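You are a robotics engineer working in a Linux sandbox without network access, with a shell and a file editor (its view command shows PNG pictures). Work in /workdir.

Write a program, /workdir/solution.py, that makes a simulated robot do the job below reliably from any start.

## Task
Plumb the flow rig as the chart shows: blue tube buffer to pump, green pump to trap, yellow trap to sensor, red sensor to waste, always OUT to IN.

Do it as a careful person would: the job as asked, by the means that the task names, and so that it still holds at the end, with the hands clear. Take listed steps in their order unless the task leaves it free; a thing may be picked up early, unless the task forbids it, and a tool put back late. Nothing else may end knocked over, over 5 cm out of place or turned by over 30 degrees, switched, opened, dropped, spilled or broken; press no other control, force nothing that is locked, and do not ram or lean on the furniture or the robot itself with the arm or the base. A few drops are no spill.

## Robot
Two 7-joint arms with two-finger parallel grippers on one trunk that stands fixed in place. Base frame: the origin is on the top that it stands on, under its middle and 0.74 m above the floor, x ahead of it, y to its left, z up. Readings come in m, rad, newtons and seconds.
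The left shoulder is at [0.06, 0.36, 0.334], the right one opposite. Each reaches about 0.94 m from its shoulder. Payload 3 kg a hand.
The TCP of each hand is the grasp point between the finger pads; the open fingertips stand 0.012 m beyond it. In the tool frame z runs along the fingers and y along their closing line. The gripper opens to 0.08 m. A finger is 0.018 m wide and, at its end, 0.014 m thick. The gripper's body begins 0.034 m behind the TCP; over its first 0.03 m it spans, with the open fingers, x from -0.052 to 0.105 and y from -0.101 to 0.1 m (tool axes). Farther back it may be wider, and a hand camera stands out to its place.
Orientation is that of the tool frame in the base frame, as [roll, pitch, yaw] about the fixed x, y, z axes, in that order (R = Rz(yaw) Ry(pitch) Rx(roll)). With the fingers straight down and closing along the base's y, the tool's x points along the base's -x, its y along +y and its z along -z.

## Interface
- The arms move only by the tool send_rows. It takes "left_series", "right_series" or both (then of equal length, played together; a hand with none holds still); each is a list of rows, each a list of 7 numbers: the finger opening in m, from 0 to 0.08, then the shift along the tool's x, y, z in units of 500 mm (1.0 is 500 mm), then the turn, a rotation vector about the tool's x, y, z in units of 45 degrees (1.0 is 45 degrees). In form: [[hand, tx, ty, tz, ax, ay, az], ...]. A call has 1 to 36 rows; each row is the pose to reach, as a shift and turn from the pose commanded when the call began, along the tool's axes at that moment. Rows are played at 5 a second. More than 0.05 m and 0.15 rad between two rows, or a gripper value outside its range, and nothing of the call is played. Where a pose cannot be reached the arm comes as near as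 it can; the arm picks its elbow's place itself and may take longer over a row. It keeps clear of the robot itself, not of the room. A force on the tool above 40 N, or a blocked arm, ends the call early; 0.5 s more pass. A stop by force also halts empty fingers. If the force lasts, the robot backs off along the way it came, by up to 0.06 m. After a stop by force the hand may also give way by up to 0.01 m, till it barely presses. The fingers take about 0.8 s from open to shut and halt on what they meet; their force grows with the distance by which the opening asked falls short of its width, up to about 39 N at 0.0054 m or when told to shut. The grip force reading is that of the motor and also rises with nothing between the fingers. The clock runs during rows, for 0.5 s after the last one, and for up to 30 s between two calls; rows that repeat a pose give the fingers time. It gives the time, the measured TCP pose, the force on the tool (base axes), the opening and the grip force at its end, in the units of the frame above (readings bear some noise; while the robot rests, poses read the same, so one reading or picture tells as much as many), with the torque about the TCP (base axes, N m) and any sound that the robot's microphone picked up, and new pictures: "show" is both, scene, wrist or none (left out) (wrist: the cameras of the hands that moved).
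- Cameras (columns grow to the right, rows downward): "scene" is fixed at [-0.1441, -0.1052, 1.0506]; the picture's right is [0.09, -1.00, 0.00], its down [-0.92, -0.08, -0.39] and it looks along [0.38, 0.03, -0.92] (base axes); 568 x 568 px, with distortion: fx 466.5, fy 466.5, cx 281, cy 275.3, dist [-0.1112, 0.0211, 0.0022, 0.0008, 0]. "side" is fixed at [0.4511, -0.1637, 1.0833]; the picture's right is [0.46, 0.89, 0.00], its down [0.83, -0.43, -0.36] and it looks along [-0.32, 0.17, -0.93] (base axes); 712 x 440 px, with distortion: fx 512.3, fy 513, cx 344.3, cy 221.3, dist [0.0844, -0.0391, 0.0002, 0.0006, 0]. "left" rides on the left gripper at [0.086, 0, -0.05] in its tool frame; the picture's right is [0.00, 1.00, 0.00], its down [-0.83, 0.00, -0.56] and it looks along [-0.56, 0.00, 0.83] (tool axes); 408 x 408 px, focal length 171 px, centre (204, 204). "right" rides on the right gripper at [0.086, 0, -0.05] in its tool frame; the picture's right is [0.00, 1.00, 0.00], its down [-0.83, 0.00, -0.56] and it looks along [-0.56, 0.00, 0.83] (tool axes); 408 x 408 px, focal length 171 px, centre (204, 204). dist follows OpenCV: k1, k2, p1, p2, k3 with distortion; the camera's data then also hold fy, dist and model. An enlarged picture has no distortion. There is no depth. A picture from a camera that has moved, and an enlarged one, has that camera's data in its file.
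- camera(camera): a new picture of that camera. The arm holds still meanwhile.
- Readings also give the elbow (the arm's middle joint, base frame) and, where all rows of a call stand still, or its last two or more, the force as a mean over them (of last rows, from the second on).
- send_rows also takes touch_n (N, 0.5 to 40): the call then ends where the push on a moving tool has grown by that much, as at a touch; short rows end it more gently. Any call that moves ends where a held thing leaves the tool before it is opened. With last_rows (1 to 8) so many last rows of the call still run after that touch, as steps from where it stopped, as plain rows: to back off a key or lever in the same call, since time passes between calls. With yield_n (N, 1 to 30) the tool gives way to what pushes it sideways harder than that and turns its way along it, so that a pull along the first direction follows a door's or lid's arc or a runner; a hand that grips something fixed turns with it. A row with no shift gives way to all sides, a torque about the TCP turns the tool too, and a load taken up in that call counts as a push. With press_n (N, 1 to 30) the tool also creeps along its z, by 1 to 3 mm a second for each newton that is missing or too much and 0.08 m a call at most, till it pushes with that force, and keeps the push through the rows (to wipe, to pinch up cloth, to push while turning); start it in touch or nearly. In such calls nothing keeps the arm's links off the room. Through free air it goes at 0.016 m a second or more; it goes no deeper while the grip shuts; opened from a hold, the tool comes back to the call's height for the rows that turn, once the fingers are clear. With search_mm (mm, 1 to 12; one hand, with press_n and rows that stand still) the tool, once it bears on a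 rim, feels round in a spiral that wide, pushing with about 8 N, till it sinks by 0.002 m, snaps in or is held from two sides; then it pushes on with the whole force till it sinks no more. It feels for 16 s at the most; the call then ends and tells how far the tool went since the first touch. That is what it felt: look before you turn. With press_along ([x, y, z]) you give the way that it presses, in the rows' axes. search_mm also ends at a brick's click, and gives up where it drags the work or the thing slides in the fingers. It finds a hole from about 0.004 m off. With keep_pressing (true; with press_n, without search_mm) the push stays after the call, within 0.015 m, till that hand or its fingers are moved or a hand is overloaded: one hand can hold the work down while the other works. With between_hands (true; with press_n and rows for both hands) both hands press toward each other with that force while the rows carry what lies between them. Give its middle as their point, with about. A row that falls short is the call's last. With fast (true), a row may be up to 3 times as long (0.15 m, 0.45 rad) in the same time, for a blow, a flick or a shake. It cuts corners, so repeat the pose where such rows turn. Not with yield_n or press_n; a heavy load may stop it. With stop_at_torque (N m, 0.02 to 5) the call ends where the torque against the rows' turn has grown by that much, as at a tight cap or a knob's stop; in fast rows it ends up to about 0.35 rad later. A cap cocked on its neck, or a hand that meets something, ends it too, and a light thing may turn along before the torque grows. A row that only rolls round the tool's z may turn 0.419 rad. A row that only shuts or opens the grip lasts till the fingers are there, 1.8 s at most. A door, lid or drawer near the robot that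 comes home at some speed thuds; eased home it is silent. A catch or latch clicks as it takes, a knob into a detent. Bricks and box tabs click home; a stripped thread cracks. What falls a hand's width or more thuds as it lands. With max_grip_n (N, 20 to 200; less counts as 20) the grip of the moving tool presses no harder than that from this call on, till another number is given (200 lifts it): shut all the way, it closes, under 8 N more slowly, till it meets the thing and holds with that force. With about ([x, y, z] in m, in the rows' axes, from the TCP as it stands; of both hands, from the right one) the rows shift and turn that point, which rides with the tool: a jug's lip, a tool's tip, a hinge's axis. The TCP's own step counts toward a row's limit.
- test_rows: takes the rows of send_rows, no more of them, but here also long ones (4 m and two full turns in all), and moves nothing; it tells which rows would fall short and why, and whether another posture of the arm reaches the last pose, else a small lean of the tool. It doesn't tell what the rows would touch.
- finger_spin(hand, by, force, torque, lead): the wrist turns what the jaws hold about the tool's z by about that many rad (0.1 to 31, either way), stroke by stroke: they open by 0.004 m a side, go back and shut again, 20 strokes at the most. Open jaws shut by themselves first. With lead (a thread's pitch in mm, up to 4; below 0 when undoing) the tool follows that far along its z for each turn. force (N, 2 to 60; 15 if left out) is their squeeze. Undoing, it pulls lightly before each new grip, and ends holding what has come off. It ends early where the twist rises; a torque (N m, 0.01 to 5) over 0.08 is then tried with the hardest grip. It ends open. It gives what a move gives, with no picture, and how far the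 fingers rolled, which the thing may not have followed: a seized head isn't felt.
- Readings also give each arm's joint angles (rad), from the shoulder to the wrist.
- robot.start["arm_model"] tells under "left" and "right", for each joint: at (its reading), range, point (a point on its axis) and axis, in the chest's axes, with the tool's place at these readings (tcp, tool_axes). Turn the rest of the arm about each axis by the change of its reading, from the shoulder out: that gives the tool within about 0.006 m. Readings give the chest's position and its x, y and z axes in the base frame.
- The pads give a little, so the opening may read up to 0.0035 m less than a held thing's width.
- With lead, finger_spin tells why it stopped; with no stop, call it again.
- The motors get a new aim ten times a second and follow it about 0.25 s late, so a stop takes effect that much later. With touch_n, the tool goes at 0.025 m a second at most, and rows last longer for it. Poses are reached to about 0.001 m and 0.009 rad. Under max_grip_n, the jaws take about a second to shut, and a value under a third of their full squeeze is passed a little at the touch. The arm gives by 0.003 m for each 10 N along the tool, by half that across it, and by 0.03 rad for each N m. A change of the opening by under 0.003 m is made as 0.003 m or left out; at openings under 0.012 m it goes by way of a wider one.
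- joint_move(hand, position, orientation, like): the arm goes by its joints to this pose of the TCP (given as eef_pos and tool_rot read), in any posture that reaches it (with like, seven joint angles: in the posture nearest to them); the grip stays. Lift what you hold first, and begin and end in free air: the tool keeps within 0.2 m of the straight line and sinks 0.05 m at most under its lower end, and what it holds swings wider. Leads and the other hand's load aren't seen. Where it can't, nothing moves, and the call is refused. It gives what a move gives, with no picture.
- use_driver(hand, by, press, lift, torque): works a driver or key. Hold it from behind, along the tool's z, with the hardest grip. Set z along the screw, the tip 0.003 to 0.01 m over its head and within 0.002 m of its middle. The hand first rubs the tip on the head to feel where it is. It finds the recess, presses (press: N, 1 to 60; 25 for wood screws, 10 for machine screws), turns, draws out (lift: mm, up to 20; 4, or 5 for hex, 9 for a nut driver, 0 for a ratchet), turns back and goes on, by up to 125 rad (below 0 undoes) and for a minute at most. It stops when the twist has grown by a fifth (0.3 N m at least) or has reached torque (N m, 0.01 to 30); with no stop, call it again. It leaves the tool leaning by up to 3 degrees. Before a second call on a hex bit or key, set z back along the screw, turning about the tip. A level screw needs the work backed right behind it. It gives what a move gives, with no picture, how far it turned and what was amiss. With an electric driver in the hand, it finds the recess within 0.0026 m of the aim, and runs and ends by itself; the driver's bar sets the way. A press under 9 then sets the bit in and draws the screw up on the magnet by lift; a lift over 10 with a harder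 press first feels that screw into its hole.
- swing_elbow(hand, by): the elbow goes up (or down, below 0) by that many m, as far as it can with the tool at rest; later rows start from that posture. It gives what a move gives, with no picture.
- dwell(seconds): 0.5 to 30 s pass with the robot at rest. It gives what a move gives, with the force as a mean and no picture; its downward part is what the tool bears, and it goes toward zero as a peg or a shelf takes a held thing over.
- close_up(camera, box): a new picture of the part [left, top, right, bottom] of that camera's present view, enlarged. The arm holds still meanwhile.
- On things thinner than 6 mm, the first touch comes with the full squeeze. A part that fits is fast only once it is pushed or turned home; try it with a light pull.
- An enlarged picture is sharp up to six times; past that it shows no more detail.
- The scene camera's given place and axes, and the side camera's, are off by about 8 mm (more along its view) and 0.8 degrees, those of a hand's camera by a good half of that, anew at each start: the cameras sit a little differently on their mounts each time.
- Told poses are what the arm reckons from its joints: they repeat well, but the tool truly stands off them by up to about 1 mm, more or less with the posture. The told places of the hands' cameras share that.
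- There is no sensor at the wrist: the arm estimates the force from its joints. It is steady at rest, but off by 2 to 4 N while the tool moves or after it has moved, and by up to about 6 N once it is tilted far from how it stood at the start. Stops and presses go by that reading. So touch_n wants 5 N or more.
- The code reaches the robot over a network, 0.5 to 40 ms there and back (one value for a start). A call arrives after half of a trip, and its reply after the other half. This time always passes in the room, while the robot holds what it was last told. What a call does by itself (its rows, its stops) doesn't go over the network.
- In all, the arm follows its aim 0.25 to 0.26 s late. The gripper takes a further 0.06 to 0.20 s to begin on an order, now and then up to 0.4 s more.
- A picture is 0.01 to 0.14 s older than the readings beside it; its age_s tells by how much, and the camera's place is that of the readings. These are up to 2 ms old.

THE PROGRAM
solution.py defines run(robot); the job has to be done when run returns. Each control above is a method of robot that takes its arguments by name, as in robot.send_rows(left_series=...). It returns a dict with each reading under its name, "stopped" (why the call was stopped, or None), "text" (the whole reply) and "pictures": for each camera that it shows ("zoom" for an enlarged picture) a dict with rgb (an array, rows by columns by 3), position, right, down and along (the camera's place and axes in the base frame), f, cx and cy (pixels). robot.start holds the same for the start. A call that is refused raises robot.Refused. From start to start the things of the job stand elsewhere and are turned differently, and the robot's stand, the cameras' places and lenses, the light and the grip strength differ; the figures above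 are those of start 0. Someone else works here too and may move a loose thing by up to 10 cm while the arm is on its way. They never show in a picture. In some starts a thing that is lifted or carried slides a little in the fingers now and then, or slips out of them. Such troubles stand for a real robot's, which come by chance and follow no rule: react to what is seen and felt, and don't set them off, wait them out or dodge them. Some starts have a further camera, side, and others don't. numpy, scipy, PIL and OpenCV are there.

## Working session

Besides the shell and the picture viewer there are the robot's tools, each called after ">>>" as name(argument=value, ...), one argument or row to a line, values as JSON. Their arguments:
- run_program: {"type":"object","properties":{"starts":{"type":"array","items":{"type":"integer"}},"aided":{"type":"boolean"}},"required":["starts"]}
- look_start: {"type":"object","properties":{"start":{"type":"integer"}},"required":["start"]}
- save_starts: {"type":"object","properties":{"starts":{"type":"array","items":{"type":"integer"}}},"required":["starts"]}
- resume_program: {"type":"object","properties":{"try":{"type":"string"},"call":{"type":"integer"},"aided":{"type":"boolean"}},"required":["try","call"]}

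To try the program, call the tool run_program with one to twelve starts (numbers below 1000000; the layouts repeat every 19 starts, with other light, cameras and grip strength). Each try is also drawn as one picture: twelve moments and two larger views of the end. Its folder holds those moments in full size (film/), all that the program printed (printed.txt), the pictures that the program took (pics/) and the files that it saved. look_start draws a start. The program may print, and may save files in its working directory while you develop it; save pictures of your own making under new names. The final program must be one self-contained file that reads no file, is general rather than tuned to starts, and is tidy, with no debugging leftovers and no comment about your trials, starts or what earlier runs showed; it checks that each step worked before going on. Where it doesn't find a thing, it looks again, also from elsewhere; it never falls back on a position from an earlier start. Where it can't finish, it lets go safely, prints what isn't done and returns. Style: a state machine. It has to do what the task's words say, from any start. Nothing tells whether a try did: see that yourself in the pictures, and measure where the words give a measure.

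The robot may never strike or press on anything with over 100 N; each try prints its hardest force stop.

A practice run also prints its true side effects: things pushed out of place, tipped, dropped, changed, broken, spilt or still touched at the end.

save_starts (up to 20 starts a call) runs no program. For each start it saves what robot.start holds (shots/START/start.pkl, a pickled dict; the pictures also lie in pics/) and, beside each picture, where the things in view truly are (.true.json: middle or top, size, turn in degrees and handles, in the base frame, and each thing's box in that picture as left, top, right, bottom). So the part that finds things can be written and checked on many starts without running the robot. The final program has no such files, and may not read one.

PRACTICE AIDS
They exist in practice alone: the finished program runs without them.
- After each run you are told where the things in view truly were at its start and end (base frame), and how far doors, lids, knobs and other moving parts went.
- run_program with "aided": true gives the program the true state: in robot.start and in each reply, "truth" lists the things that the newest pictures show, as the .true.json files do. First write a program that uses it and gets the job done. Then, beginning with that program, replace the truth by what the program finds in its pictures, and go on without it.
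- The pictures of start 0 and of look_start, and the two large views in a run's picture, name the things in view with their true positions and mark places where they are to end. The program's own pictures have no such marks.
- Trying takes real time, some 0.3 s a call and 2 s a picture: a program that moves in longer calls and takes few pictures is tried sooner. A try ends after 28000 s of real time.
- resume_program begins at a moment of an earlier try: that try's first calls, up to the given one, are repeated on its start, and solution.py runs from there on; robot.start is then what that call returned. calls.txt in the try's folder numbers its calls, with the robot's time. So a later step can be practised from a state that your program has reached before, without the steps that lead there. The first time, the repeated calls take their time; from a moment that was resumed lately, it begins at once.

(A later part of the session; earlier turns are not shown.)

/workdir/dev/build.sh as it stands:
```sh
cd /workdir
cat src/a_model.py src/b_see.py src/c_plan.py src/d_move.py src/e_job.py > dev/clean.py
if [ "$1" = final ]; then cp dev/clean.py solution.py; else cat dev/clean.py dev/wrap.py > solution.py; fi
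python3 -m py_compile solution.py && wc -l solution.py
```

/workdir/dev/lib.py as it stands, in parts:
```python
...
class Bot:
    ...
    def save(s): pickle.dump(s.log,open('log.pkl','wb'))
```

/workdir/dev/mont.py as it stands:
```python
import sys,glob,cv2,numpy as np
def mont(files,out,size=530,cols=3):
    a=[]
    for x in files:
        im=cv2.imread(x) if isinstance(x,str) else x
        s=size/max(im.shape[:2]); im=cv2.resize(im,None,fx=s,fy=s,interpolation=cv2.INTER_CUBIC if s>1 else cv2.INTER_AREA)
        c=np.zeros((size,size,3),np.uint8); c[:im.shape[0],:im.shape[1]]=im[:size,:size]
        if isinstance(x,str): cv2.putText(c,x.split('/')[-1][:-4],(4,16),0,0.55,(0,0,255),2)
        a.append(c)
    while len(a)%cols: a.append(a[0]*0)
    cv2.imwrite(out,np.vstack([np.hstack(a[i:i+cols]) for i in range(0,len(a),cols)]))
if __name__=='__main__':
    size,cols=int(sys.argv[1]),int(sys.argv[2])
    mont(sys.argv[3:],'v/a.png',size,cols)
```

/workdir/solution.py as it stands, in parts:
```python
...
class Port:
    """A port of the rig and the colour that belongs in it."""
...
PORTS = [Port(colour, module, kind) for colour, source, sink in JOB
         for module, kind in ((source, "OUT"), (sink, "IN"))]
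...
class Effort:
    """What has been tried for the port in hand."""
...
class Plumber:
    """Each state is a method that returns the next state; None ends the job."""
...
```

```bash
cd /workdir && for d in runs/0[4-6]*_start*; do s=${d##*start}; if [ $((s % 19)) = 11 ]; then echo "$d $(tail -1 $d/calls.txt | cut -d' ' -f2) $(grep -v '^0:' $d/printed.txt | tail -1 | cut -c1-60) | $(grep '^0:' $d/printed.txt)"; fi; done; cat dev/sum.py
```

```text
runs/040_start11 87.6 5 [('yel', [0.155, 0.202, 0.083]), ('yel', [0.253, 0.1, 0.35 | 
runs/042_start106 826.5 All four tubes are plugged in. | 0:svtLvtP 1:svtP 2:svtP 3:svtLsvtP 4:svtSsvtFP 5:svtPRI 6:svtPI 7:svsvsvssvsvsvsvsvsvsvtFLsvtLsvtP
runs/042_start68 1249.6 All four tubes are plugged in. | 0:svtLvtP 1:svtP 2:svtPRI 3:svtLsvtP 4:svtSsvtFPULsvtLvtPULsvtP 5:svtLsvtL!ssvtL!ssvtP 6:svtPI 7:svsvsvssvsvsvsvsvsvsvtFLsvtsvtLsvtP
runs/042_start87 801.2 All four tubes are plugged in. | 0:svtLvtP 1:svtP 2:svtP 3:svtLsvtP 4:svtSsvtFP 5:svtP 6:svtLsvtPI 7:svsvsvssvsvsvsvsvsvsvtFLsvtP
runs/043_start2006 784.3 All four tubes are plugged in. | 0:svtLvtP 1:svtP 2:svtP 3:svtP 4:svtSsvtFP 5:svtP 6:svtLsvtPI 7:svsvsvssvsvsvsvsvsvsvtFLsvtLsvtP
runs/051_start2025 1180.8 All four tubes are plugged in. | 0:svtLvtP 1:svtP 2:svtP 3:svtLsvtP 4:svtSsvtFPUL!svt!svtLsvtP 5:svtLvsvsvssvtPRI 6:svtsvtsvsvsvtLsvtP 7:svsvsvssvtLvtPI
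runs/051_start2044 1148.8 All four tubes are plugged in. | 0:svtLvtP 1:svtP 2:svtLsvtLsvtP 3:svtLsvtP 4:svtSsvtFLsvtPULsvtP 5:svsvsvssvtP 6:svtLsvtPI 7:svsvsvssvsvsvsvsvsvsvtFLsvtLsvtP
runs/056_start2101 1055.6 All four tubes are plugged in. | 0:svtLvtPPLsvtP 1:svtP 2:svtP 3:svtLsvtP 4:svtSsvtFLvtLsvtP 5:svtP 6:svtLsvtPI 7:svsvsvssvsvsvsvsvsvsvtFLsvtLsvtLsvtP
runs/061_start2139 840.1 All four tubes are plugged in. | 0:svtLvtP 1:svtP 2:svtP 3:svtLsvtP 4:svtSsvtFP 5:svtP 6:svsvsvsvsvsvsvtFLsvtLsvtP 7:svsvsvssvtPI
runs/062_start2158 1117.8 All four tubes are plugged in. | 0:svtLvtP 1:svtP 2:svtP 3:svtLsvtP 4:svtSsvtFP 5:svtP 6:svsv!svtL!ssvtLvtLvtPI 7:svsvsvssvsvsvsvsvsvsvtFLsvtLsvtLsvtPUHLvtP
runs/062_start2177 1140.9 All four tubes are plugged in. | 0:svtLvtP 1:svtP 2:svtP 3:svtLsvtP 4:svtSsvtFP 5:svtLsvtLsvtLsvtPP 6:svtLsvsvtLsvtLsvtLsvtLsvtPIRI 7:svsvsvssvtLsvtP
runs/063_start2196 1931.0 All four tubes are plugged in. | 0:svtLvtPRI 1:svtP 2:svtP 3:svtLsvtP 4:svtSsvtFLvtPUHLsvtLsvtP 5:svsvsvssvtP 6:svsvsvsvsvsvsvtFLsvtPUHLvsvtPsvtLvtLvtLsvtLsvtLsvtLsvtLssvsvtLsvtP 7:svsvsvssvtLsvtLvtLsvt!ssvt!LvtPIUHLvtP
runs/064_start3013 802.2 All four tubes are plugged in. | 
import sys,re
import numpy as np
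run=sys.argv[1]; a=int(sys.argv[2]) if len(sys.argv)>2 else 0; b=int(sys.argv[3]) if len(sys.argv)>3 else 1e9
n=0; st=''; line=''; out=[]; view=0; first=True
def nums(s): return [float(x) for x in re.findall(r'-?\d+\.?\d*',s)]
for l in open(f'runs/{run}/dev.txt'):
    m=re.match(r'\s+#(\d+)',l)
    if m: n=int(m[1])
    if not a<=n<=b: continue
    if l[0]!=' ':
        w=l.split(); st=w[0] if w else st
        if st in('SURVEY','FOLLOW_TUBE'): line+=f"\n#{n} {w[1][0]}:{w[4][:4]}{w[5][0]} {w[6][0]}{' FOLLOW'*(st!='SURVEY')}"; first=True
        elif st in('INSPECT','UNPLUG','RESEAT','RECOVER','FINISH'): line+=f' [{st}]'
        elif st in('STOW','FETCH','LIFT_OUT'): line+=' '+st
        elif st=='PRESS': line+=' P'
        elif st=='LAY_OUT': line+=' L'
    elif m and ' view ' in l:
        view=int(l.split()[-1])
        if st in('SURVEY','FOLLOW_TUBE') and first: line+=f' v{view}'; first=False
        if st=='AIM': line+=f' aim{view}'
    elif l.startswith('  conn'): v=nums(l); line+=f" c({v[0]*1000:.0f},{v[1]*1000:.0f},{v[2]*1000:.0f} h{v[3]:.0f} p{v[4]:.0f} q{v[5]*100:.0f})"
    elif l.startswith('  grip'): v=nums(l); line+=f" G(y{v[3]:.0f} t{v[4]:.0f} s{v[6]*1000:.0f} ${v[8]:.1f}{' plug' if 'plug' in l else ''}{' side%.0f,%.0f'%tuple(v[9:11]) if any(v[9:11]) else ''})"
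    elif l.startswith('  end'): v=nums(l); line+=f"->{v[0]*1000:.0f},{v[1]*1000:.0f}"
    elif l.startswith('  SETBACK'): line+=' !'+re.sub(r'stopped in row \d+ \(\w+ hand\): ','',l[10:].strip())[:32]
    elif l.startswith('      held'): line+=' None' if 'held None' in l else ''
    elif l.startswith('      fit') and st=='HOVER': v=nums(l); line+='' if v[-1]>0.6 and np.hypot(*v[:2])<3 else f' moved{v[:2]}q{v[-1]}'
    elif m:
        if st=='TAKE' and 'touch_n' in l and 'stopped' in l: line+=' touch'
        if st=='TAKE' and 'touch_n' in prev and ' w' not in line[line.rfind(' G('):]: line+=f" w{float(re.search(r' w (\S+)',l)[1])*1000:.1f}"
        if st=='LAY_OUT' and 'touch_n' in l: v=nums(l.split(' p ')[1]); line=line[:line.rfind(' L')+2]+''.join(re.findall(r' <[^>]*>',line[line.rfind(' L'):]))+f"({v[0]*1000:.0f},{v[1]*1000:.0f},{v[2]*1000:.0f} y{v[3]:.0f} t{v[4]:.0f})"
        h=re.search(r'heard: ([^|]*)',l)
        if h: line+=f" <{h[1].strip()}@{n}>"
    if m: prev=l
print(line)
```

```bash
cd /workdir && cat dev/x_hook.py; cat runs/040_start11/printed.txt | cut -c1-260; ls runs/040_start11 runs/040_start11/pics | head -40; ls -d runs/04[01]_*; python3 dev/sum.py 063_start2196 | cut -c1-250 | head -20
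```

```text
def run(robot):
    rd = dict(robot.start); arm = Arm(robot, rd, 'right', -1); arm.white = np.ones(3)
    ims = []
    def shot():
        ims.append(robot.camera(camera='right')['pictures']['right']['rgb'][::-1, ::-1, ::-1])
        print(arm.pose.position.round(3), arm.width, rd['right_contact_force'], rd['right_ft_torque'], arm.heard)
    shot()
    arm.set_opening(0.031); shot()
    for k in range(7):
        goal = arm.pose.drawn_back(0.012) if k < 2 else arm.pose.shifted(0.012 * UP)
        arm.move(goal, step=0.006); shot()
    cv2.imwrite('m.png', np.vstack([np.hstack(ims[i:i + 3]) for i in (0, 3, 6)]))
0 [('yel', [0.211, 0.216, 0.083]), ('yel', [0.253, 0.1, 0.352]), ('red', [0.231, 0.103, 0.018]), ('red', [0.168, 0.054, 0.124])]
None  0.012
1 [('yel', [0.202, 0.205, 0.082]), ('yel', [0.254, 0.1, 0.351]), ('red', [0.23, 0.099, 0.02]), ('red', [0.159, 0.043, 0.127])]
None  0.012
2 [('yel', [0.179, 0.191, 0.075]), ('yel', [0.253, 0.099, 0.352]), ('red', [0.23, 0.1, 0.018]), ('red', [0.175, 0.039, 0.119])]
None  0.012
3 [('yel', [0.171, 0.188, 0.075]), ('yel', [0.254, 0.1, 0.352]), ('red', [0.23, 0.097, 0.018]), ('red', [0.178, 0.034, 0.121])]
None  0.012
4 [('yel', [0.17, 0.187, 0.075]), ('yel', [0.253, 0.1, 0.352]), ('red', [0.23, 0.098, 0.018]), ('red', [0.18, 0.032, 0.121])]
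None  0.012
5 [('yel', [0.155, 0.202, 0.083]), ('yel', [0.253, 0.1, 0.352]), ('red', [0.22, 0.111, 0.019]), ('red', [0.182, 0.036, 0.118])]
runs/040_start11:
calls.txt
film
film.png
pics
printed.txt
solution.py
x_0_right.png
x_1_right.png
x_2_right.png
x_3_right.png
x_4_right.png
x_5_right.png

runs/040_start11/pics:
072_right.json
072_right.png
074_right.json
074_right.png
077_right.json
077_right.png
079_right.json
079_right.png
082_right.json
082_right.png
084_right.json
084_right.png
runs/040_start11
runs/041_start15

#40 y:TRAPO r v11 c(166,234,6 h36 p0 q94) c(194,194,7 h37 p-3 q91) G(y37 t18 s-7 $1.3 plug) w11.8 STOW
#74 r:WASTI l v16
#86 r:WASTI l v20
#98 r:WASTI l v24
#114 b:BUFFO r v28 c(161,-63,7 h27 p-3 q93) c(140,-17,6 h26 p0 q93) G(y26 t-15 s-7 $1.8) w11.5 L(212,105,19 y-0 t-5)->220,105
#136 b:BUFFO r v32 c(221,105,6 h4 p0 q94) G(y4 t26 s-7 $0.3 plug) w11.5 aim36 P <snap@160>
#169 b:PUMPI r v38 c(180,17,6 h-67 p0 q91) G(y-37 t13 s-7 $1.1 plug) w11.8 aim42 P <snap@199>
#213 g:TRAPI l v44 c(229,-177,6 h-20 p0 q93) c(247,-130,6 h-20 p0 q92) G(y-20 t26 s-11 $1.9 plug) w11.1 L(196,-30,22 y-0 t16)->205,-30
#248 g:TRAPI r v49 c(211,-28,6 h13 p0 q93) G(y13 t13 s-7 $0.0 plug) w11.5 aim53 P <snap@272>
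#279 g:PUMPO r v55 c(196,-62,6 h-60 p0 q90) G(y-20 t13 s-7 $1.7 plug) w11.5 aim59 P <snap@303>
#317 y:TRAPO r v61 c(408,-502,12 h-91 p-34 q90) c(571,-460,6 h-35 p0 q88) G(y-15 t13 s-7 $1.1 plug) w11.8 FETCH aim65 L(202,-75,18 y-0 t-1)->204,-75
#350 y:TRAPO r v66 c(203,-79,8 h4 p-6 q92) G(y4 t13 s-7 $0.0 plug) w11.8 aim70 P <snap@375>
#385 y:SENSI r v72
#397 y:SENSI r v76
#409 y:SENSI r v80 [UNPLUG] <pop@423> LIFT_OUT L(199,-75,21 y-0 t14)->204,-75
#455 y:TRAPO r v84 c(246,-71,10 h30 p-23 q92) c(239,-115,6 h18 p0 q91) G(y10 t18 s-11 $4.4) w11.5 L(207,-61,21 y-0 t31)->219,-60
#486 y:TRAPO r v89 c(222,-101,6 h17 p0 q93) c(223,-60,10 h29 p-24 q92) G(y19 t-0 s-11 $0.4 plug) w11.5 aim93 P <snap@510>
#517 y:SENSI r v95 c(218,-69,10 h-14 p-23 q90) G(y-4 t-0 s-7 $0.3 plug) w11.8 aim99 P <snap@541>
#559 r:SENSO l v101
```

```bash
cd /workdir && python3 -c "
from PIL import Image
fs=['runs/040_start11/x_0_right.png','runs/040_start11/x_5_right.png']
ims=[Image.open(f).convert('RGB') for f in fs]
out=Image.new('RGB',(1400,700))
for k,i in enumerate(ims): out.paste(i.resize((700,700),Image.LANCZOS),(700*k,0))
out.save('v/a.png')"; tail -25 runs/040_start11/solution.py; cat dev/vw.py
```

```text
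        return None


def run(robot):
    Plumber(robot).run()


def run(robot):
    readings = dict(robot.start)
    arm = Arm(robot, readings, "right", -1)
    arm.opening = 0.0
    def shots(tag):
        r = robot.camera(camera="right")
        p = r["pictures"]["right"]
        cv2.imwrite(f"x_{tag}_right.png", np.ascontiguousarray(p["rgb"][..., ::-1]))
        print(tag, [(t["name"][:3], np.round(t["centre"], 3).tolist()) for t in r.get("truth", []) if "connector" in t["name"] and t["name"][0] in "ry"])
    arm.move(arm.mirrored(0.25, -0.1, 0.36, -5.0))
    shots("0")
    here = arm.pose
    for k, shift in enumerate(([0, 0.024, 0], [0, 0, 0.024], [0.024, 0, 0], [0, 0.024, 0], [0, 0, 0.024])):
        s = np.array(shift)
        poses = [here.shifted(s), here.shifted(-s)] * 6 + [here] * 5 if k < 3 else [here.shifted(s), here.shifted(s), here.shifted(-s), here.shifted(-s)] * 4 + [here] * 5
        r = arm.send(poses)
        print(r["stopped"], arm.heard, arm.width)
        shots(str(k + 1))
import sys,pickle,cv2,numpy as np
sys.path.insert(0,'dev')
from mont import mont
L=pickle.load(open(f'runs/{sys.argv[1]}/log.pkl','rb'))['views']
size,cols=int(sys.argv[2]),int(sys.argv[3])
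sel=[]
for a in sys.argv[4:]:
    if a.isdigit(): sel.append(int(a))
    elif ':' in a and a[0].isdigit(): sel+=list(range(*[int(x) for x in a.split(':')]))
    else:
        st,*r=a.split(':'); r=[int(x) for x in r]
        sel+=[i for i,v in enumerate(L) if v['state']==st][slice(*r) if r else slice(None)]
ims=[]
for i in sel:
    v=L[i]; im=cv2.imdecode(v['png'],1)[::-1,::-1].copy()
    cv2.putText(im,f"{i} #{v['n']} {v['state']} {v['cam'][0]} p{v['port']}",(4,20),0,0.7,(0,0,255),2); ims.append(im)
mont(ims,'v/a.png',size,cols)
```

View /workdir/v/a.png

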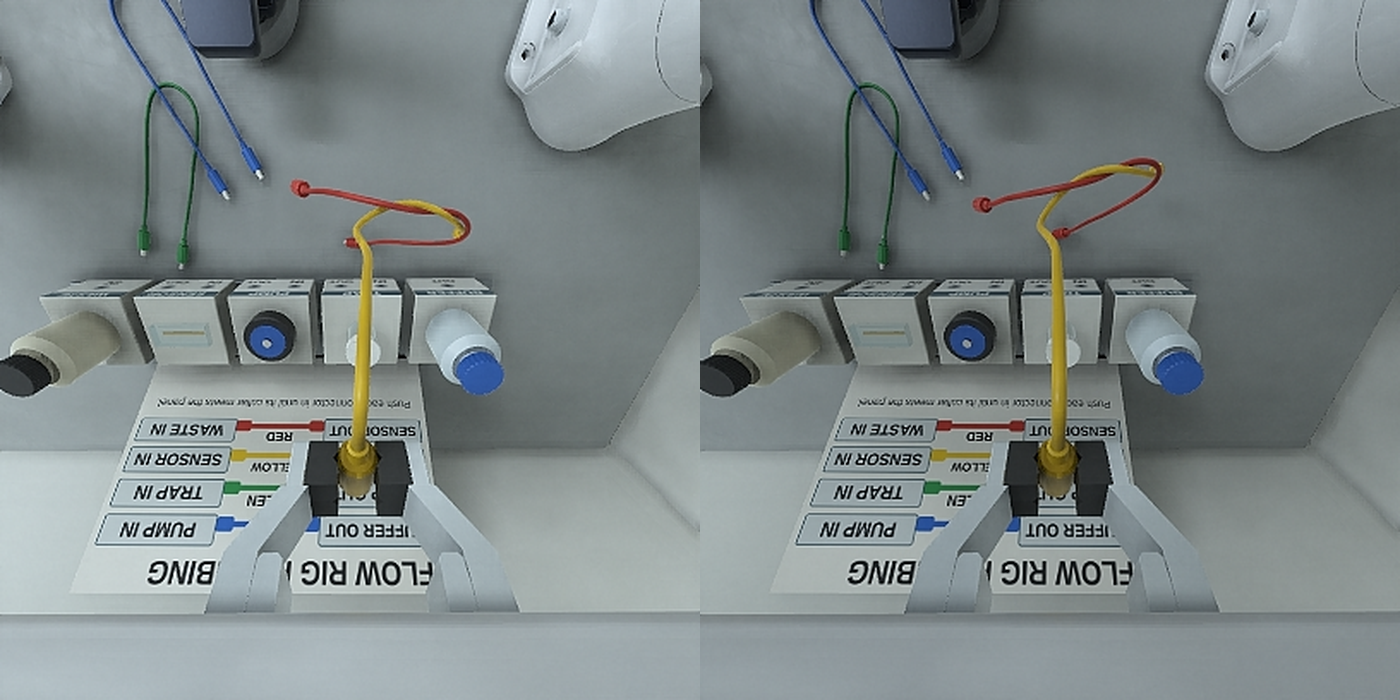

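```bash
cd /workdir && sed -n 110,253p src/c_plan.py; cat dev/x_drop.py
```

```text
    @property
    def fit_to_hoist(self):
        return self.facing and self.spot > COLLAR[0]

    @property
    def trailing(self):
        """The length of tube that trails between the stiff piece in the hand and the connector."""
        return max(-self.spot - STIFF_LENGTH, 0.0)

    @property
    def facing(self):
        """Whether the nose points away from the camera, as it must for plugging."""
        return self.held.axes[0, 0] < 0

    @property
    def lean(self):
        """How far the fingers point toward the nose; that keeps the hand off the rig's bottles."""
        return pitch_of(self.held.axes[:, 0])

    @property
    def by_the_rim(self):
        """Whether the collar has slid so far forward that a push would pull it from the jaws."""
        return self.held.inverse().position[0] < COLLAR[0] - 0.003

    @property
    def widths(self):
        """The least and the most that the jaws read when they hold this and nothing else."""
        return 0.009 if self.on_collar else EMPTY_WIDTH, 0.0135 if self.spot > -0.03 else 0.0075


def make_grip(port, connector, spot, point, way, yaw, tilt, lift):
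    """The grip at a point where connector or tube runs along way, the hand turned by yaw."""
    axes = tool_axes(yaw, tilt)
    lowest = lowest_height(axes) + 0.0005 * (spot > RELIEF[0])
    pose = Pose(np.r_[point[:2], max(point[2] + lift, lowest)], axes)
    heading = yaw if abs(wrap(yaw - heading_of(way))) < 90 else yaw + 180
    lying = Pose(point, attitude(heading, pitch_of(way) if spot > RELIEF[0] else 0.0))
    skew = np.radians(wrap(heading - heading_of(way)))
    width = 2 * COLLAR[2] if spot > RELIEF[0] - PAD_HALF else 2 * RELIEF[2]
    opening = width / np.cos(skew) + 2 * PAD_HALF * abs(np.tan(skew)) + 0.008
    held = pose.inverse() @ lying.shifted(-spot * lying.axes[:, 0])
    return Grip(port, connector, spot, point, pose, opening, held, 1.4 * abs(skew))


def plan_way_in(grip, cloud, rig, plugged):
    """Choose the grip's sidestep. Returns the cost of the tubes that the hand meets on its way.

    A tube that hangs well above the connector is nudged aside by the fingers' outsides."""
    points, radii = grip.pose.inverse().place(cloud[:, :3]), cloud[:, 3]
    fingers = np.array([PAD_HALF + 0.001, grip.opening / 2 + PAD_THICKNESS + 0.001, PAD_TIP])
    body = max(intrusion(points, radii, 0.02, 0.1, -0.034),
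               intrusion(points - [0.092, 0.0, 0.0], radii, 0.02, 0.02, -0.055))
    lying = cloud[:, 2] < grip.crest + 0.005
    tips = intrusion(points[lying], radii[lying], *fingers)
    cost = 30 * min(body, 0.03) + 1500 * min(tips, 0.004)
    hanging = ~lying & (np.abs(points[:, :2]).max(axis=1) < 0.065)
    shifts = SIDESTEPS @ attitude(heading_of(-grip.pose.axes[:, 0])).T
    met = intrusion(points[hanging] - (shifts @ grip.pose.axes)[:, None], radii[hanging] + 0.001,
                    *fingers)
    nudges = np.linalg.norm(shifts, axis=1)
    price = 100 + 4000 * max(rig.to_rig(grip.point)[0] + 0.075, 0.0)  # dear where tubes begin
    costs = 1500 * np.minimum(met, 0.008) + (price + 6000 * nudges) * nudges
    for index in np.argsort(costs)[:12]:
        grip.sidestep = shifts[index]
        if all(rig.clearance(hand_points(pose, grip.opening), plugged) > 0.003
               for pose in grip.way_in[:-1]):
            return cost + costs[index]
    return np.inf


def room_at_port(grip, rig):
    """How far the hand stays off the rig when it pushes the connector home; 0 if it can't."""
    if not grip.facing or abs(grip.spot - PLUG_SPOT) > 0.004 or grip.lean > MOST_LEAN:
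        return 0.0
    home = Pose(rig.seat(grip.port).centre, rig.axes) @ grip.held.inverse()
    return rig.clearance(home.place(HAND_BODY), ())


def winding_risk(point, port, clouds, rig, plugged):
    """The tube that would be lost to detours if it were lifted here, inside other tubes' loops.

    It passes under such a loop, so it gets wound round it when it is carried out over it."""
    own, risk = [rig.port_y(end) for end in (port, port.partner)], 0.0
    for other in plugged:
        low, high = sorted(rig.port_y(end) for end in (other, other.partner))
        apart = max(low - max(own), min(own) - high)
        if other.kind == "IN" and other.partner in plugged and apart > 0.0:
            cloud = clouds[other.colour]
            abreast = cloud[np.abs(cloud[:, 1] - point[1]) < 0.01, 0]
            if abreast.min() < point[0] if len(abreast) else low < rig.to_rig(point)[1] < high:
                risk += apart
    return risk


def way_out(grip, hand, clouds):
    """The level shift that draws the front of a gripped connector from under the other tubes."""
    held = hand @ grip.held
    frame = Pose(held.position, attitude(heading_of(held.axes[:, 0])))
    others = [cloud[:, :3] for colour, cloud in clouds.items() if colour != grip.port.colour]
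    along, side, height = frame.inverse().place(np.concatenate(others)).T
    over = (along > grip.spot - PAD_HALF) & (np.abs(side) < 0.01) & (height > 0.004)
    free = NOSE[1] + 0.008
    return (along[over].min(initial=free) - free) * frame.axes[:, 0] * grip.on_collar


def grips_at(connector, spot, point, way, port, cloud, rig, plugged):
    """Every grip at one place that keeps the hand off the rig, with its cost."""
    manners = [(tilt, 0.007) for tilt in (-28.0, -15.0, 0.0, 13.0)]  # tilt and lift
    skews = (-45, -30, -15, 0, 15, 30, 45)
    if spot > RELIEF[0]:
        manners += [(tilt, 0.009) for tilt in (7.0, 18.0, 22.0, 26.0, 30.0)] + [(0.0, 0.0103)]
        skews = range(-40, 41, 10)
    for flip, skew, (tilt, lift) in itertools.product((0, 180), skews, manners):
        yaw = wrap(heading_of(way) + flip + skew)
        if abs(yaw) > 115:
            continue
        grip = make_grip(port, connector, spot, point, way, yaw, tilt, lift)
        room = rig.clearance(hand_points(grip.pose, grip.opening), plugged)
        if room < 0.003:
            continue
        spare = room_at_port(grip, rig) if lift < 0.01 else 0.0
        grip.fit_to_plug = spare > 0.004 and (spot == PLUG_SPOT or abs(skew) < 15)
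        grip.cost += plan_way_in(grip, cloud, rig, plugged) + 0.06 * max(abs(skew) - 30, 0)
        grip.cost += 100 * max(0.007 - room, 0) + 0.004 * abs(tilt - 13.0) + (lift > 0.01)
        grip.cost += 40 * abs(spot - PLUG_SPOT) if grip.on_collar else 2.0 - 15 * spot
        grip.cost += 12 * grip.trailing + 0.08 * max(grip.lean - 27.0, 0.0)
        grip.cost += 60 * max(0.0075 - spare, 0.0) * grip.fit_to_plug
        grip.cost += (1.5 if grip.trailing else 3.5) * (not grip.facing)
        yield grip


def possible_grips(connector, port, clouds, rig, plugged):
    """The grips on a connector and along the tube behind it."""
    own = clouds[port.colour]
    others = [cloud for colour, cloud in clouds.items() if colour != port.colour]
    spots = (0.017, 0.011, 0.005, -0.001, PLUG_SPOT, -0.0105, -0.016, -0.021)
    line = [(spot, connector.at(spot), connector.axis) for spot in spots]
    line += [(-distance, point, way) for distance, point, way in trace_tube(connector, own)]
    for spot, point, way in line:
        if spot < COLLAR[1]:
            near = np.array([place for along, place, _ in line if abs(along - spot) < 0.06])
            apart = np.linalg.norm((own[:, None, :3] - near) * [1, 1, 0.3], axis=2).min(axis=1)
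            cloud = np.concatenate([own[apart > 0.007], *others])
            yield from grips_at(connector, spot, point, way, port, cloud, rig, plugged)

_R = np.random.default_rng()
_PLAN = [(_R.choice(['stow', 'fetch']), _R.choice(['yellow', 'red']), _R.uniform(0.0, 3.6))]
_hoist = Plumber.hoist
def _hoist2(self, way):
    for plan in _PLAN:
        state, colour, u = plan
        if self._state == state and self.effort.port.colour == colour:
            _PLAN.remove(plan)
            k = int(u); a, b = (np.array((*HOIST_WAY[i], 0)[:5], float) for i in (k, k + 1))
            mid = tuple(a + (u - k) * (b - a))
            first = list(HOIST_WAY[:k + 1]) if state == 'stow' else list(HOIST_WAY[k + 1:-1][::-1])
            _hoist(self, first)
            self.arm.swing_to(self.arm.mirrored(*mid))
            self.arm.set_opening(0.025); self.robot.dwell(seconds=1.5) if 0 else None
            r = self.robot.camera(camera='scene')
            print('DROP', state, colour, np.round(mid, 2), [np.round(t['centre'], 2).tolist() for t in r.get('truth', []) if t['name'].startswith(colour)])
            raise Setback('injected drop')
    return _hoist(self, way)
Plumber.hoist = _hoist2
```

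```bash
cd /workdir && grep -n "^def \|^class " src/b_see.py; sed -n '/^def spot_connectors/,/^def measure_held/p' src/b_see.py; for d in runs/058_*; do echo "$d $(grep DROP $d/printed.txt | cut -c1-150)"; grep '^0:' $d/printed.txt; done | cut -c1-220
```

```text
5:class View:
66:def white_of(picture):
73:def find_rig(view):
99:def match_ports(view, rig, slack):
123:def calibrate(views, rig):
149:def outline_distance(view, connector, pixels):
161:def fit_connector(views, colour, guess, spread, rounds=2):
205:def connector_stencil(heading, step):
219:def spot_connectors(views, colour, rig, near, heights, least, reach=0.125):
254:def settled(connector):
262:def measure_connectors(views, colour, rig, near):
281:def measure_held(view, colour, expected):
319:def stray_share(view, colour, pose):
330:def nose_points(views, colour, rig, near):
337:def tube_points(views, colour, rig):
368:def trace_tube(connector, cloud, length=0.19, step=0.007):
def spot_connectors(views, colour, rig, near, heights, least, reach=0.125):
    """Rough places of the connectors of one colour, the likeliest first.

    They are sought on a strip of the table about a place, before the rig or in a siding."""
    step = 0.0012
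    xs = np.arange(-0.3, 0.0, step) + (rig.to_rig(near)[0] + 0.16) * in_siding(near)
    ys = rig.to_rig(near)[1] + np.arange(-reach, reach, step)
    headings = np.arange(0.0, 360.0, 15.0)
    stencils = [connector_stencil(heading, step) for heading in headings]
    others = [view.covered(colour) for view in views]
    best = np.zeros((len(xs), len(ys)), np.float32)
    best_height, best_heading = best.copy(), best.copy()
    for height in heights:
        points = rig.to_base(grid(xs, ys, [height])[:, :, 0])
        own = np.array([view.sample(view.paints[colour], points) for view in views])
        hidden = np.array([view.sample(other, points, 1.0) for view, other in zip(views, others)])
        solid = np.minimum((own + 0.8 * hidden).min(axis=0), own.max(axis=0) + 0.4 * hidden.min(0))
        if not solid.any():
            continue
        for heading, stencil in zip(headings, stencils):
            score = cv2.filter2D(solid, -1, stencil, borderType=cv2.BORDER_CONSTANT) - height
            better = score > best
            best[better] = score[better]
            best_height[better], best_heading[better] = height, heading
    found = []
    while best.max() > least and len(found) < 5:
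        i, j = np.unravel_index(best.argmax(), best.shape)
        found.append(Connector(rig.to_base([xs[i], ys[j], best_height[i, j]]),
                               attitude(rig.yaw + best_heading[i, j])[:, 0], float(best[i, j])))
        way = attitude(best_heading[i, j])[1::-1, 0] / step
        ends = [tuple(int(value) for value in [j, i] + along * way) for along in (-0.02, 0.006)]
        cv2.line(best, *ends, 0.0, int(0.018 / step))
    return found


def settled(connector):
    """The connector resting on the table, if it was measured to lie about that low."""
    axis = connector.axis if abs(pitch_of(connector.axis)) > 2.5 else connector.axis * [1, 1, 0]
    resting = Connector(connector.centre.copy(), unit(axis), connector.quality)
    resting.centre[2] -= resting.rims(*COLLAR)[:, 2].min()
    return resting if connector.centre[2] < resting.centre[2] + 0.0015 else connector


def measure_connectors(views, colour, rig, near):
    """The connectors of one colour near a place, measured in several views."""
    heights = (0.0065, 0.011, 0.017, 0.024, 0.032, 0.040, PORT_HEIGHT)
    found = []
    for rough in spot_connectors(views, colour, rig, near, heights, 0.45):
        fits = [rough]
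        for sign in (1, -1, -1):  # nose and tail are easily mistaken for each other
            guess = Connector(fits[-1].centre, sign * fits[-1].axis)
            fits.append(fit_connector(views, colour, guess, (0.005, 0.005, 0.005, 15, 15)))
        found.append(settled(max(fits[1:], key=lambda fit: fit.quality)))
    kept = []
    for fit in sorted(found, key=lambda fit: -fit.quality):
        sight = unit(fit.centre - views[0].origin)
        apart = [np.linalg.norm(np.cross(fit.centre - one.centre, sight)) for one in kept]
        if fit.quality > 0.65 and min(apart, default=1.0) > 0.011:
            kept.append(fit)
    return kept[:2]


def measure_held(view, colour, expected):
runs/058_start2112 DROP fetch yellow [  0.31   0.11   0.44 -20.     0.  ] [[0.13, -0.05, 0.01], [-0.02, -0.06, 0.01], [0.23, -0.17, 0.01]]
0:svtP 1:svtP 2:svtP 3:svtLvtP 4:svtSsvtF!svsvtLsvtP 5:svtLsvtLsvsvtP 6:svtPI 7:svtSsvtFP
runs/058_start2113 DROP stow yellow [  0.3    0.02   0.44 -20.     0.  ] [[0.16, -0.04, 0.01], [0.22, -0.11, 0.02], [0.21, -0.13, 0.01]]
0:sv!svtLvtP 1:svtP 2:svtP 3:svtLsvtP 4:svtS!svtSsvtFLsvtP 5:svtP 6:svtLsvtPI 7:svtSsvtFP
runs/058_start2114 DROP stow yellow [ 0.38  0.46  0.44 -9.25 48.37] [[0.36, -0.37, 0.02], [0.31, -0.46, 0.01], [0.29, -0.44, 0.01]]
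0:svtP 1:svtP 2:svtP 3:svtLsvtP 4:svtS!ssvtFP 5:svtP 6:svtLvtPI 7:svsvtLsvtSsvtFP
runs/058_start2115 DROP fetch yellow [  0.33   0.43   0.44 -19.43   2.58] [[0.23, -0.37, 0.02], [0.3, -0.44, 0.01], [0.28, -0.46, 0.01]]
0:svtP 1:svtP 2:svtLsvtLsvtP 3:svtLsvtP 4:svtSsvtF!svtsvsvtFLsvsvtP 5:svtP 6:svtLsvtPI 7:svtSsvtFP
runs/058_start2116 DROP stow yellow [  0.3    0.04   0.44 -20.     0.  ] [[0.21, 0.05, 0.04], [0.3, 0.03, 0.09], [0.23, -0.07, 0.01]]
0:svtP 1:svtLvtP 2:svtPLsvtP 3:svtLsvtLvtP 4:svtS!svtLsvtSsvtFLvtPRI 5:svtP 6:svtPI 7:svtLsvtSsvtFP
runs/058_start2117 DROP fetch red [  0.32   0.32   0.44 -20.     0.  ] [[0.22, 0.31, 0.02], [0.26, 0.41, 0.01], [0.3, 0.36, 0.01]]
0:svtP 1:svtP 2:svtP 3:svtLsvtP 4:svtSsvtFP 5:svtP 6:svtPI 7:svtSsvtF!svsvsvtF!svtLsvtLsvtsvtsvtLsvtLsvtP
runs/058_start2118 
0:svtP 1:svtP 2:svtP 3:svtLsvtP 4:svtSsvtFP 5:svtP 6:svtLsvtPI 7:svtS!svtSsvtFP
runs/058_start2119 DROP fetch red [  0.31   0.15   0.44 -20.     0.  ] [[0.25, 0.12, 0.06], [0.29, 0.21, 0.09], [0.25, 0.22, 0.01]]
0:svtP 1:svtP 2:svtPRI 3:svtLsvtP 4:svtSsvtFP 5:svtP 6:svtLsvtPI 7:svtLsvtLsvtSsvtF!svtLsvtLsvsvtL!svtP
runs/058_start2121 DROP fetch red [  0.31   0.14   0.44 -20.     0.  ] [[0.21, 0.13, 0.06], [0.24, 0.21, 0.01], [0.29, 0.17, 0.02]]
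0:svtLvtP 1:svtP 2:svtP 3:svtLsvtP 4:svtSsvtFP 5:svtPRI 6:svtLsvtPI 7:svtSsvtF!svtLsvtLsvtLsvtP
runs/058_start2122 DROP stow red [  0.31   0.18   0.44 -20.     0.  ] [[0.15, 0.12, 0.01], [0.26, 0.15, 0.01], [0.22, 0.13, 0.01]]
0:svtP 1:svtP 2:svtP 3:svtLsvtP 4:svtSsvsvtFP 5:svtP 6:svtLsvtLvtPI 7:svtS!svtLsvtSsvtFP
runs/058_start2123 DROP stow yellow [  0.32   0.32   0.44 -20.     0.  ] [[0.25, -0.37, 0.0], [0.26, -0.26, 0.01], [0.33, -0.3, 0.02]]
0:svtLvtP 1:svtP 2:svtLsvtLsvtP 3:svtP 4:svtS!svsvtLsvtSsvtF!svtF!svsvsvsvsvsvsvsvsvsvsvsvsvsvsvsvsvsvsvsvsvsvssvsvsvsvsvsvsvsvsvsvsvsvsvsvsvsvsvsvsvsvsvs 5:svsvsvsvsvsvsvsvsvsvsvsvsvsvsvsvsvsvsvsvsvsvsvsvs 6:svtP 7:svtS
runs/058_start2124 DROP fetch red [  0.31   0.17   0.44 -20.     0.  ] [[0.2, 0.17, 0.04], [0.23, 0.28, 0.01], [0.3, 0.18, 0.09]]
0:svtPR 1:svtPRI 2:svtP 3:svtLvtP 4:svtSsvtFP 5:svtP 6:svtLvtLvtPI 7:svtSsvtF!svsvtLsvtLsvtLsvtLsvtPLsvtP
```

```bash
cd /workdir && cat runs/058_start2123/printed.txt | cut -c1-200; python3 dev/sum.py 058_start2123 300 520 | cut -c1-260; cat dev/slips.py; python3 dev/slips.py 06 | cut -c1-200; python3 dev/slips.py 059 | cut -c1-200
```

```text
DROP stow yellow [  0.32   0.32   0.44 -20.     0.  ] [[0.25, -0.37, 0.0], [0.26, -0.26, 0.01], [0.33, -0.3, 0.02]]
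stow: injected drop
fetch: the connector slipped out
fetch: stopped in row 2 (right hand): the held thing left the tool; the commanded pose is now the measured one
DEV LIMIT
0:svtLvtP 1:svtP 2:svtLsvtLsvtP 3:svtP 4:svtS!svsvtLsvtSsvtF!svtF!svsvsvsvsvsvsvsvsvsvsvsvsvsvsvsvsvsvsvsvsvsvssvsvsvsvsvsvsvsvsvsvsvsvsvsvsvsvsvsvsvsvsvs 5:svsvsvsvsvsvsvsvsvsvsvsvsvsvsvsvsvsvsvsvsvs
 aim55 P <snap@310>
#320 g:PUMPO r v57 c(223,-70,6 h-65 p0 q92) G(y-36 t13 s-69 $4.8) w3.1 L(163,-14,32 y-0 t3)->220,-24
#351 g:PUMPO r v62 c(197,-67,6 h-72 p0 q94) G(y-42 t13 s-1 $3.7) w12.0 L(203,-30,16 y0 t13)->205,-30
#382 g:PUMPO r v67 c(222,-29,6 h-52 p0 q91) G(y-22 t26 s-7 $1.2 plug) w12.0 aim71 P <snap@406>
#421 y:TRAPO r v73 c(402,-526,7 h-67 p-3 q87) c(413,-506,10 h-98 p-8 q84) G(y-108 t-28 s-16 $2.5) w11.0 FETCH !the connector slipped out [RECOVER] <thud, thud@441>
#442 y:TRAPO r v77 c(300,-477,8 h-79 p7 q93) G(y-79 t-15 s-7 $1.8) w12.0 FETCH <thud, thud@464> !the held thing left the tool; th [RECOVER]
#473 y:TRAPO l v82 c(269,-194,6 h-113 p0 q92)
#489 y:TRAPO r v86 c(268,-195,7 h-110 p-3 q93)
#505 y:TRAPO l v90 c(269,-194,6 h-113 p0 q92)
import glob,re,sys
n=0
for f in sorted(sum([glob.glob(f'runs/{a}*/dev.txt') for a in sys.argv[1:]],[])):
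    L=open(f).read().split('\n'); st=''; n+=1; last=''
    for i,l in enumerate(L):
        if l and l[0]!=' ': st=l
        if ' p [' in l: last=l
        if 'SETBACK' in l:
            s=int(f.split('start')[1].split('/')[0])
            print(f.split('/')[1],'L%d'%(s%19),st.split()[0],st.split()[1],st.split()[-1],re.sub(' +',' ',last.split(' F ')[0]),re.sub(r'stopped in row \d+ \(\w+ hand\): ','',l.strip())[8:70])
print(n)
061_start2137 L9 STOW red left  #93 115.7 send l p [0.2699 0.0483 0.3601] [ 0.1 -5.2 -0.1] it found no way there; nothing moved
062_start2137 L9 STOW red left  #95 116.4 send l p [ 0.2503 -0.0207 0.2896] [ 0.1 -0. -0. ] it found no way there; nothing moved
062_start2144 L16 LAY_OUT yellow left  #506 725.1 send l p [ 0.1763 -0.0882 0.0275] [-23. 2.1 -1.3] the tube is caught
062_start2144 L16 HOVER yellow right  #573 824.5 send r p [ 0.1463 -0.0811 0.0719] [ 9.4 -0.2 0.1] the hand doesn't get over the connector
062_start2144 L16 SEEK yellow left  #683 1000.7 send l p [0.2534 0.0825 0.1069] [-0.3 12.6 -0.6] the hand doesn't come up
062_start2158 L11 HOVER red right  #620 837.9 send r p [ 0.206 -0.2128 0.1109] [ 21. -14.6 -0.2] the hand doesn't get over the connector
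062_start2158 L11 LAY_OUT red right  #652 875.2 send r p [ 0.2119 -0.2136 0.0347] [ 24.1 -15.2 -0.1] the tube is caught
062_start2165 L18 LAY_OUT green right  #306 430.1 send r p [0.1626 0.0751 0.0283] [-34.9 -2.1 0.1] the tube is caught
062_start2165 L18 LAY_OUT green right  #337 473.4 send r p [0.1526 0.0155 0.0292] [-44.5 -7. -0.1] the tube is caught
063_start2147 L0 CARRY green right  #198 274.8 send r ['touch_n'] p [0.1855 0.0955 0.0771] [41. 27.1 -0.2] the arm was blocked (arm near the robot's body); the commanded
063_start2150 L3 CARRY red left  #423 580.1 send l p [ 0.2369 -0.1736 0.0546] [ 0.3 25.6 -0.3] the held thing left the tool; the commanded pose is now the me
063_start2150 L3 TAKE red left  #466 642.7 send l ['touch_n'] p [ 0.2534 -0.1742 0.0394] [ 2.3 26.2 -0.2] the held thing left the tool; the commanded pose is now the me
063_start2155 L8 CARRY blue right  #153 196.4 send r p [0.2408 0.0421 0.076 ] [-4. 30.2 0.1] the held thing left the tool; the commanded pose is now the me
063_start2196 L11 CARRY red left  #815 1149.4 send l p [ 0.1585 -0.1732 0.0281] [-100.5 13.1 -0.2] the tube is caught
063_start2196 L11 CARRY red left  #909 1319.6 send l ['touch_n'] p [ 0.2356 -0.2048 0.0767] [-0.2 26.4 -0.3] the arm was blocked (arm near the robot's body); the commanded
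38
059_start2131 L3 AIM red left  #640 745.2 send l p [ 0.2279 -0.1759 0.0542] [-7.4 42.5 10.5] the connector slipped out
059_start2134 L6 STOW yellow right  #58 62.8 send r p [0.191 0.15 0.1149] [26.7 -0.6 0.3] the held thing left the tool; the commanded pose is now the me
059_start2134 L6 FETCH red left  #555 811.0 send l p [0.417 0.4948 0.1825] [95.6 0.2 0.2] the held thing left the tool; the commanded pose is now the me
12
```

View /workdir/runs/058_start2123/film.png

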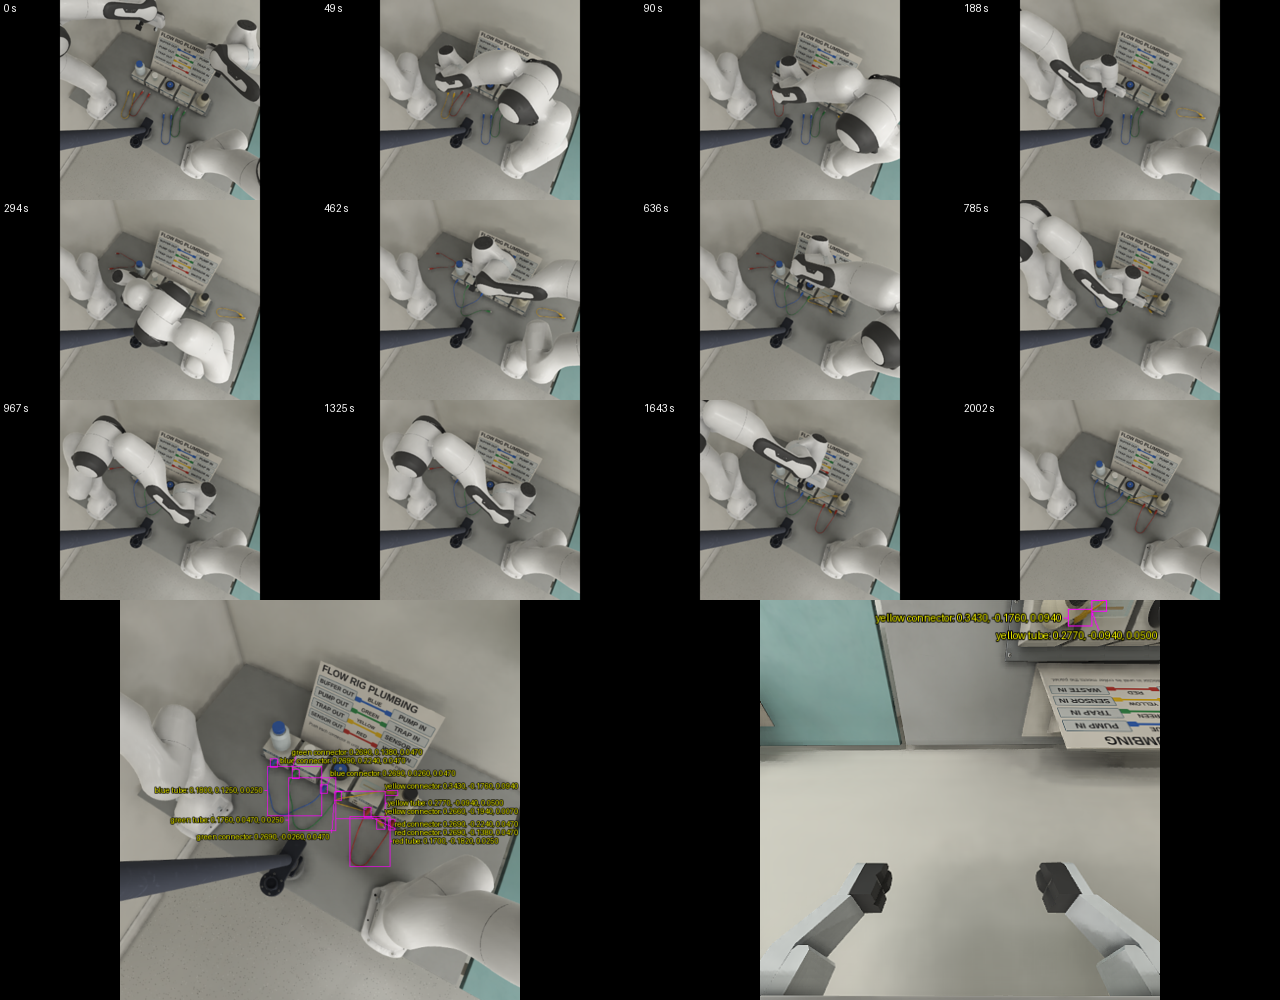

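```bash
cd /workdir && cat > dev/x_mirror.py <<'EOF'

# development only: the mirror image of the job, so that the known layouts act as new ones
JOB = (("red", "PUMP", "WASTE"), ("yellow", "SENSOR", "PUMP"), ("green", "TRAP", "SENSOR"), ("blue", "BUFFER", "TRAP"))
PORTS[:] = [Port("red", "WASTE", "IN"), Port("red", "PUMP", "OUT"), Port("yellow", "PUMP", "IN"), Port("yellow", "SENSOR", "OUT"),
            Port("green", "SENSOR", "IN"), Port("green", "TRAP", "OUT"), Port("blue", "TRAP", "IN"), Port("blue", "BUFFER", "OUT")]
LANDING_WAYS = {"left": LANDING_WAYS["right"], "right": LANDING_WAYS["left"]}
_init = Plumber.__init__
def _init2(self, robot):
    _init(self, robot)
    self.to_stow = [Effort(PORTS[-4], self.arms[0]), Effort(PORTS[-1], self.arms[1])]
Plumber.__init__ = _init2
EOF
grep -n "JOB\|PORTS" src/*.py | cut -c1-140; sh dev/build.sh; cat dev/x_mirror.py >> solution.py; python3 -m py_compile solution.py
```

```text
src/a_model.py:20:JOB = (("blue", "BUFFER", "PUMP"), ("green", "PUMP", "TRAP"),
src/a_model.py:96:        return next(port for port in PORTS if port.colour == self.colour and port != self)
src/a_model.py:99:PORTS = [Port(colour, module, kind) for colour, source, sink in JOB
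src/a_model.py:176:        paired = sum(other.module == port.module for other in PORTS) > 1
src/b_see.py:82:              (0.5, grid([0.0], [Rig.port_y(port) for port in PORTS], [PORT_HEIGHT])),
src/b_see.py:110:              for port in PORTS if view.shows(rig.mouth(port))}
src/e_job.py:58:        self.to_stow = [Effort(PORTS[-4], self.arms[1]), Effort(PORTS[-1], self.arms[0])]
src/e_job.py:73:        missing = [str(port) for port in PORTS if port not in self.plugged]
src/e_job.py:346:        waiting = [port for port in PORTS
2036 solution.py
```

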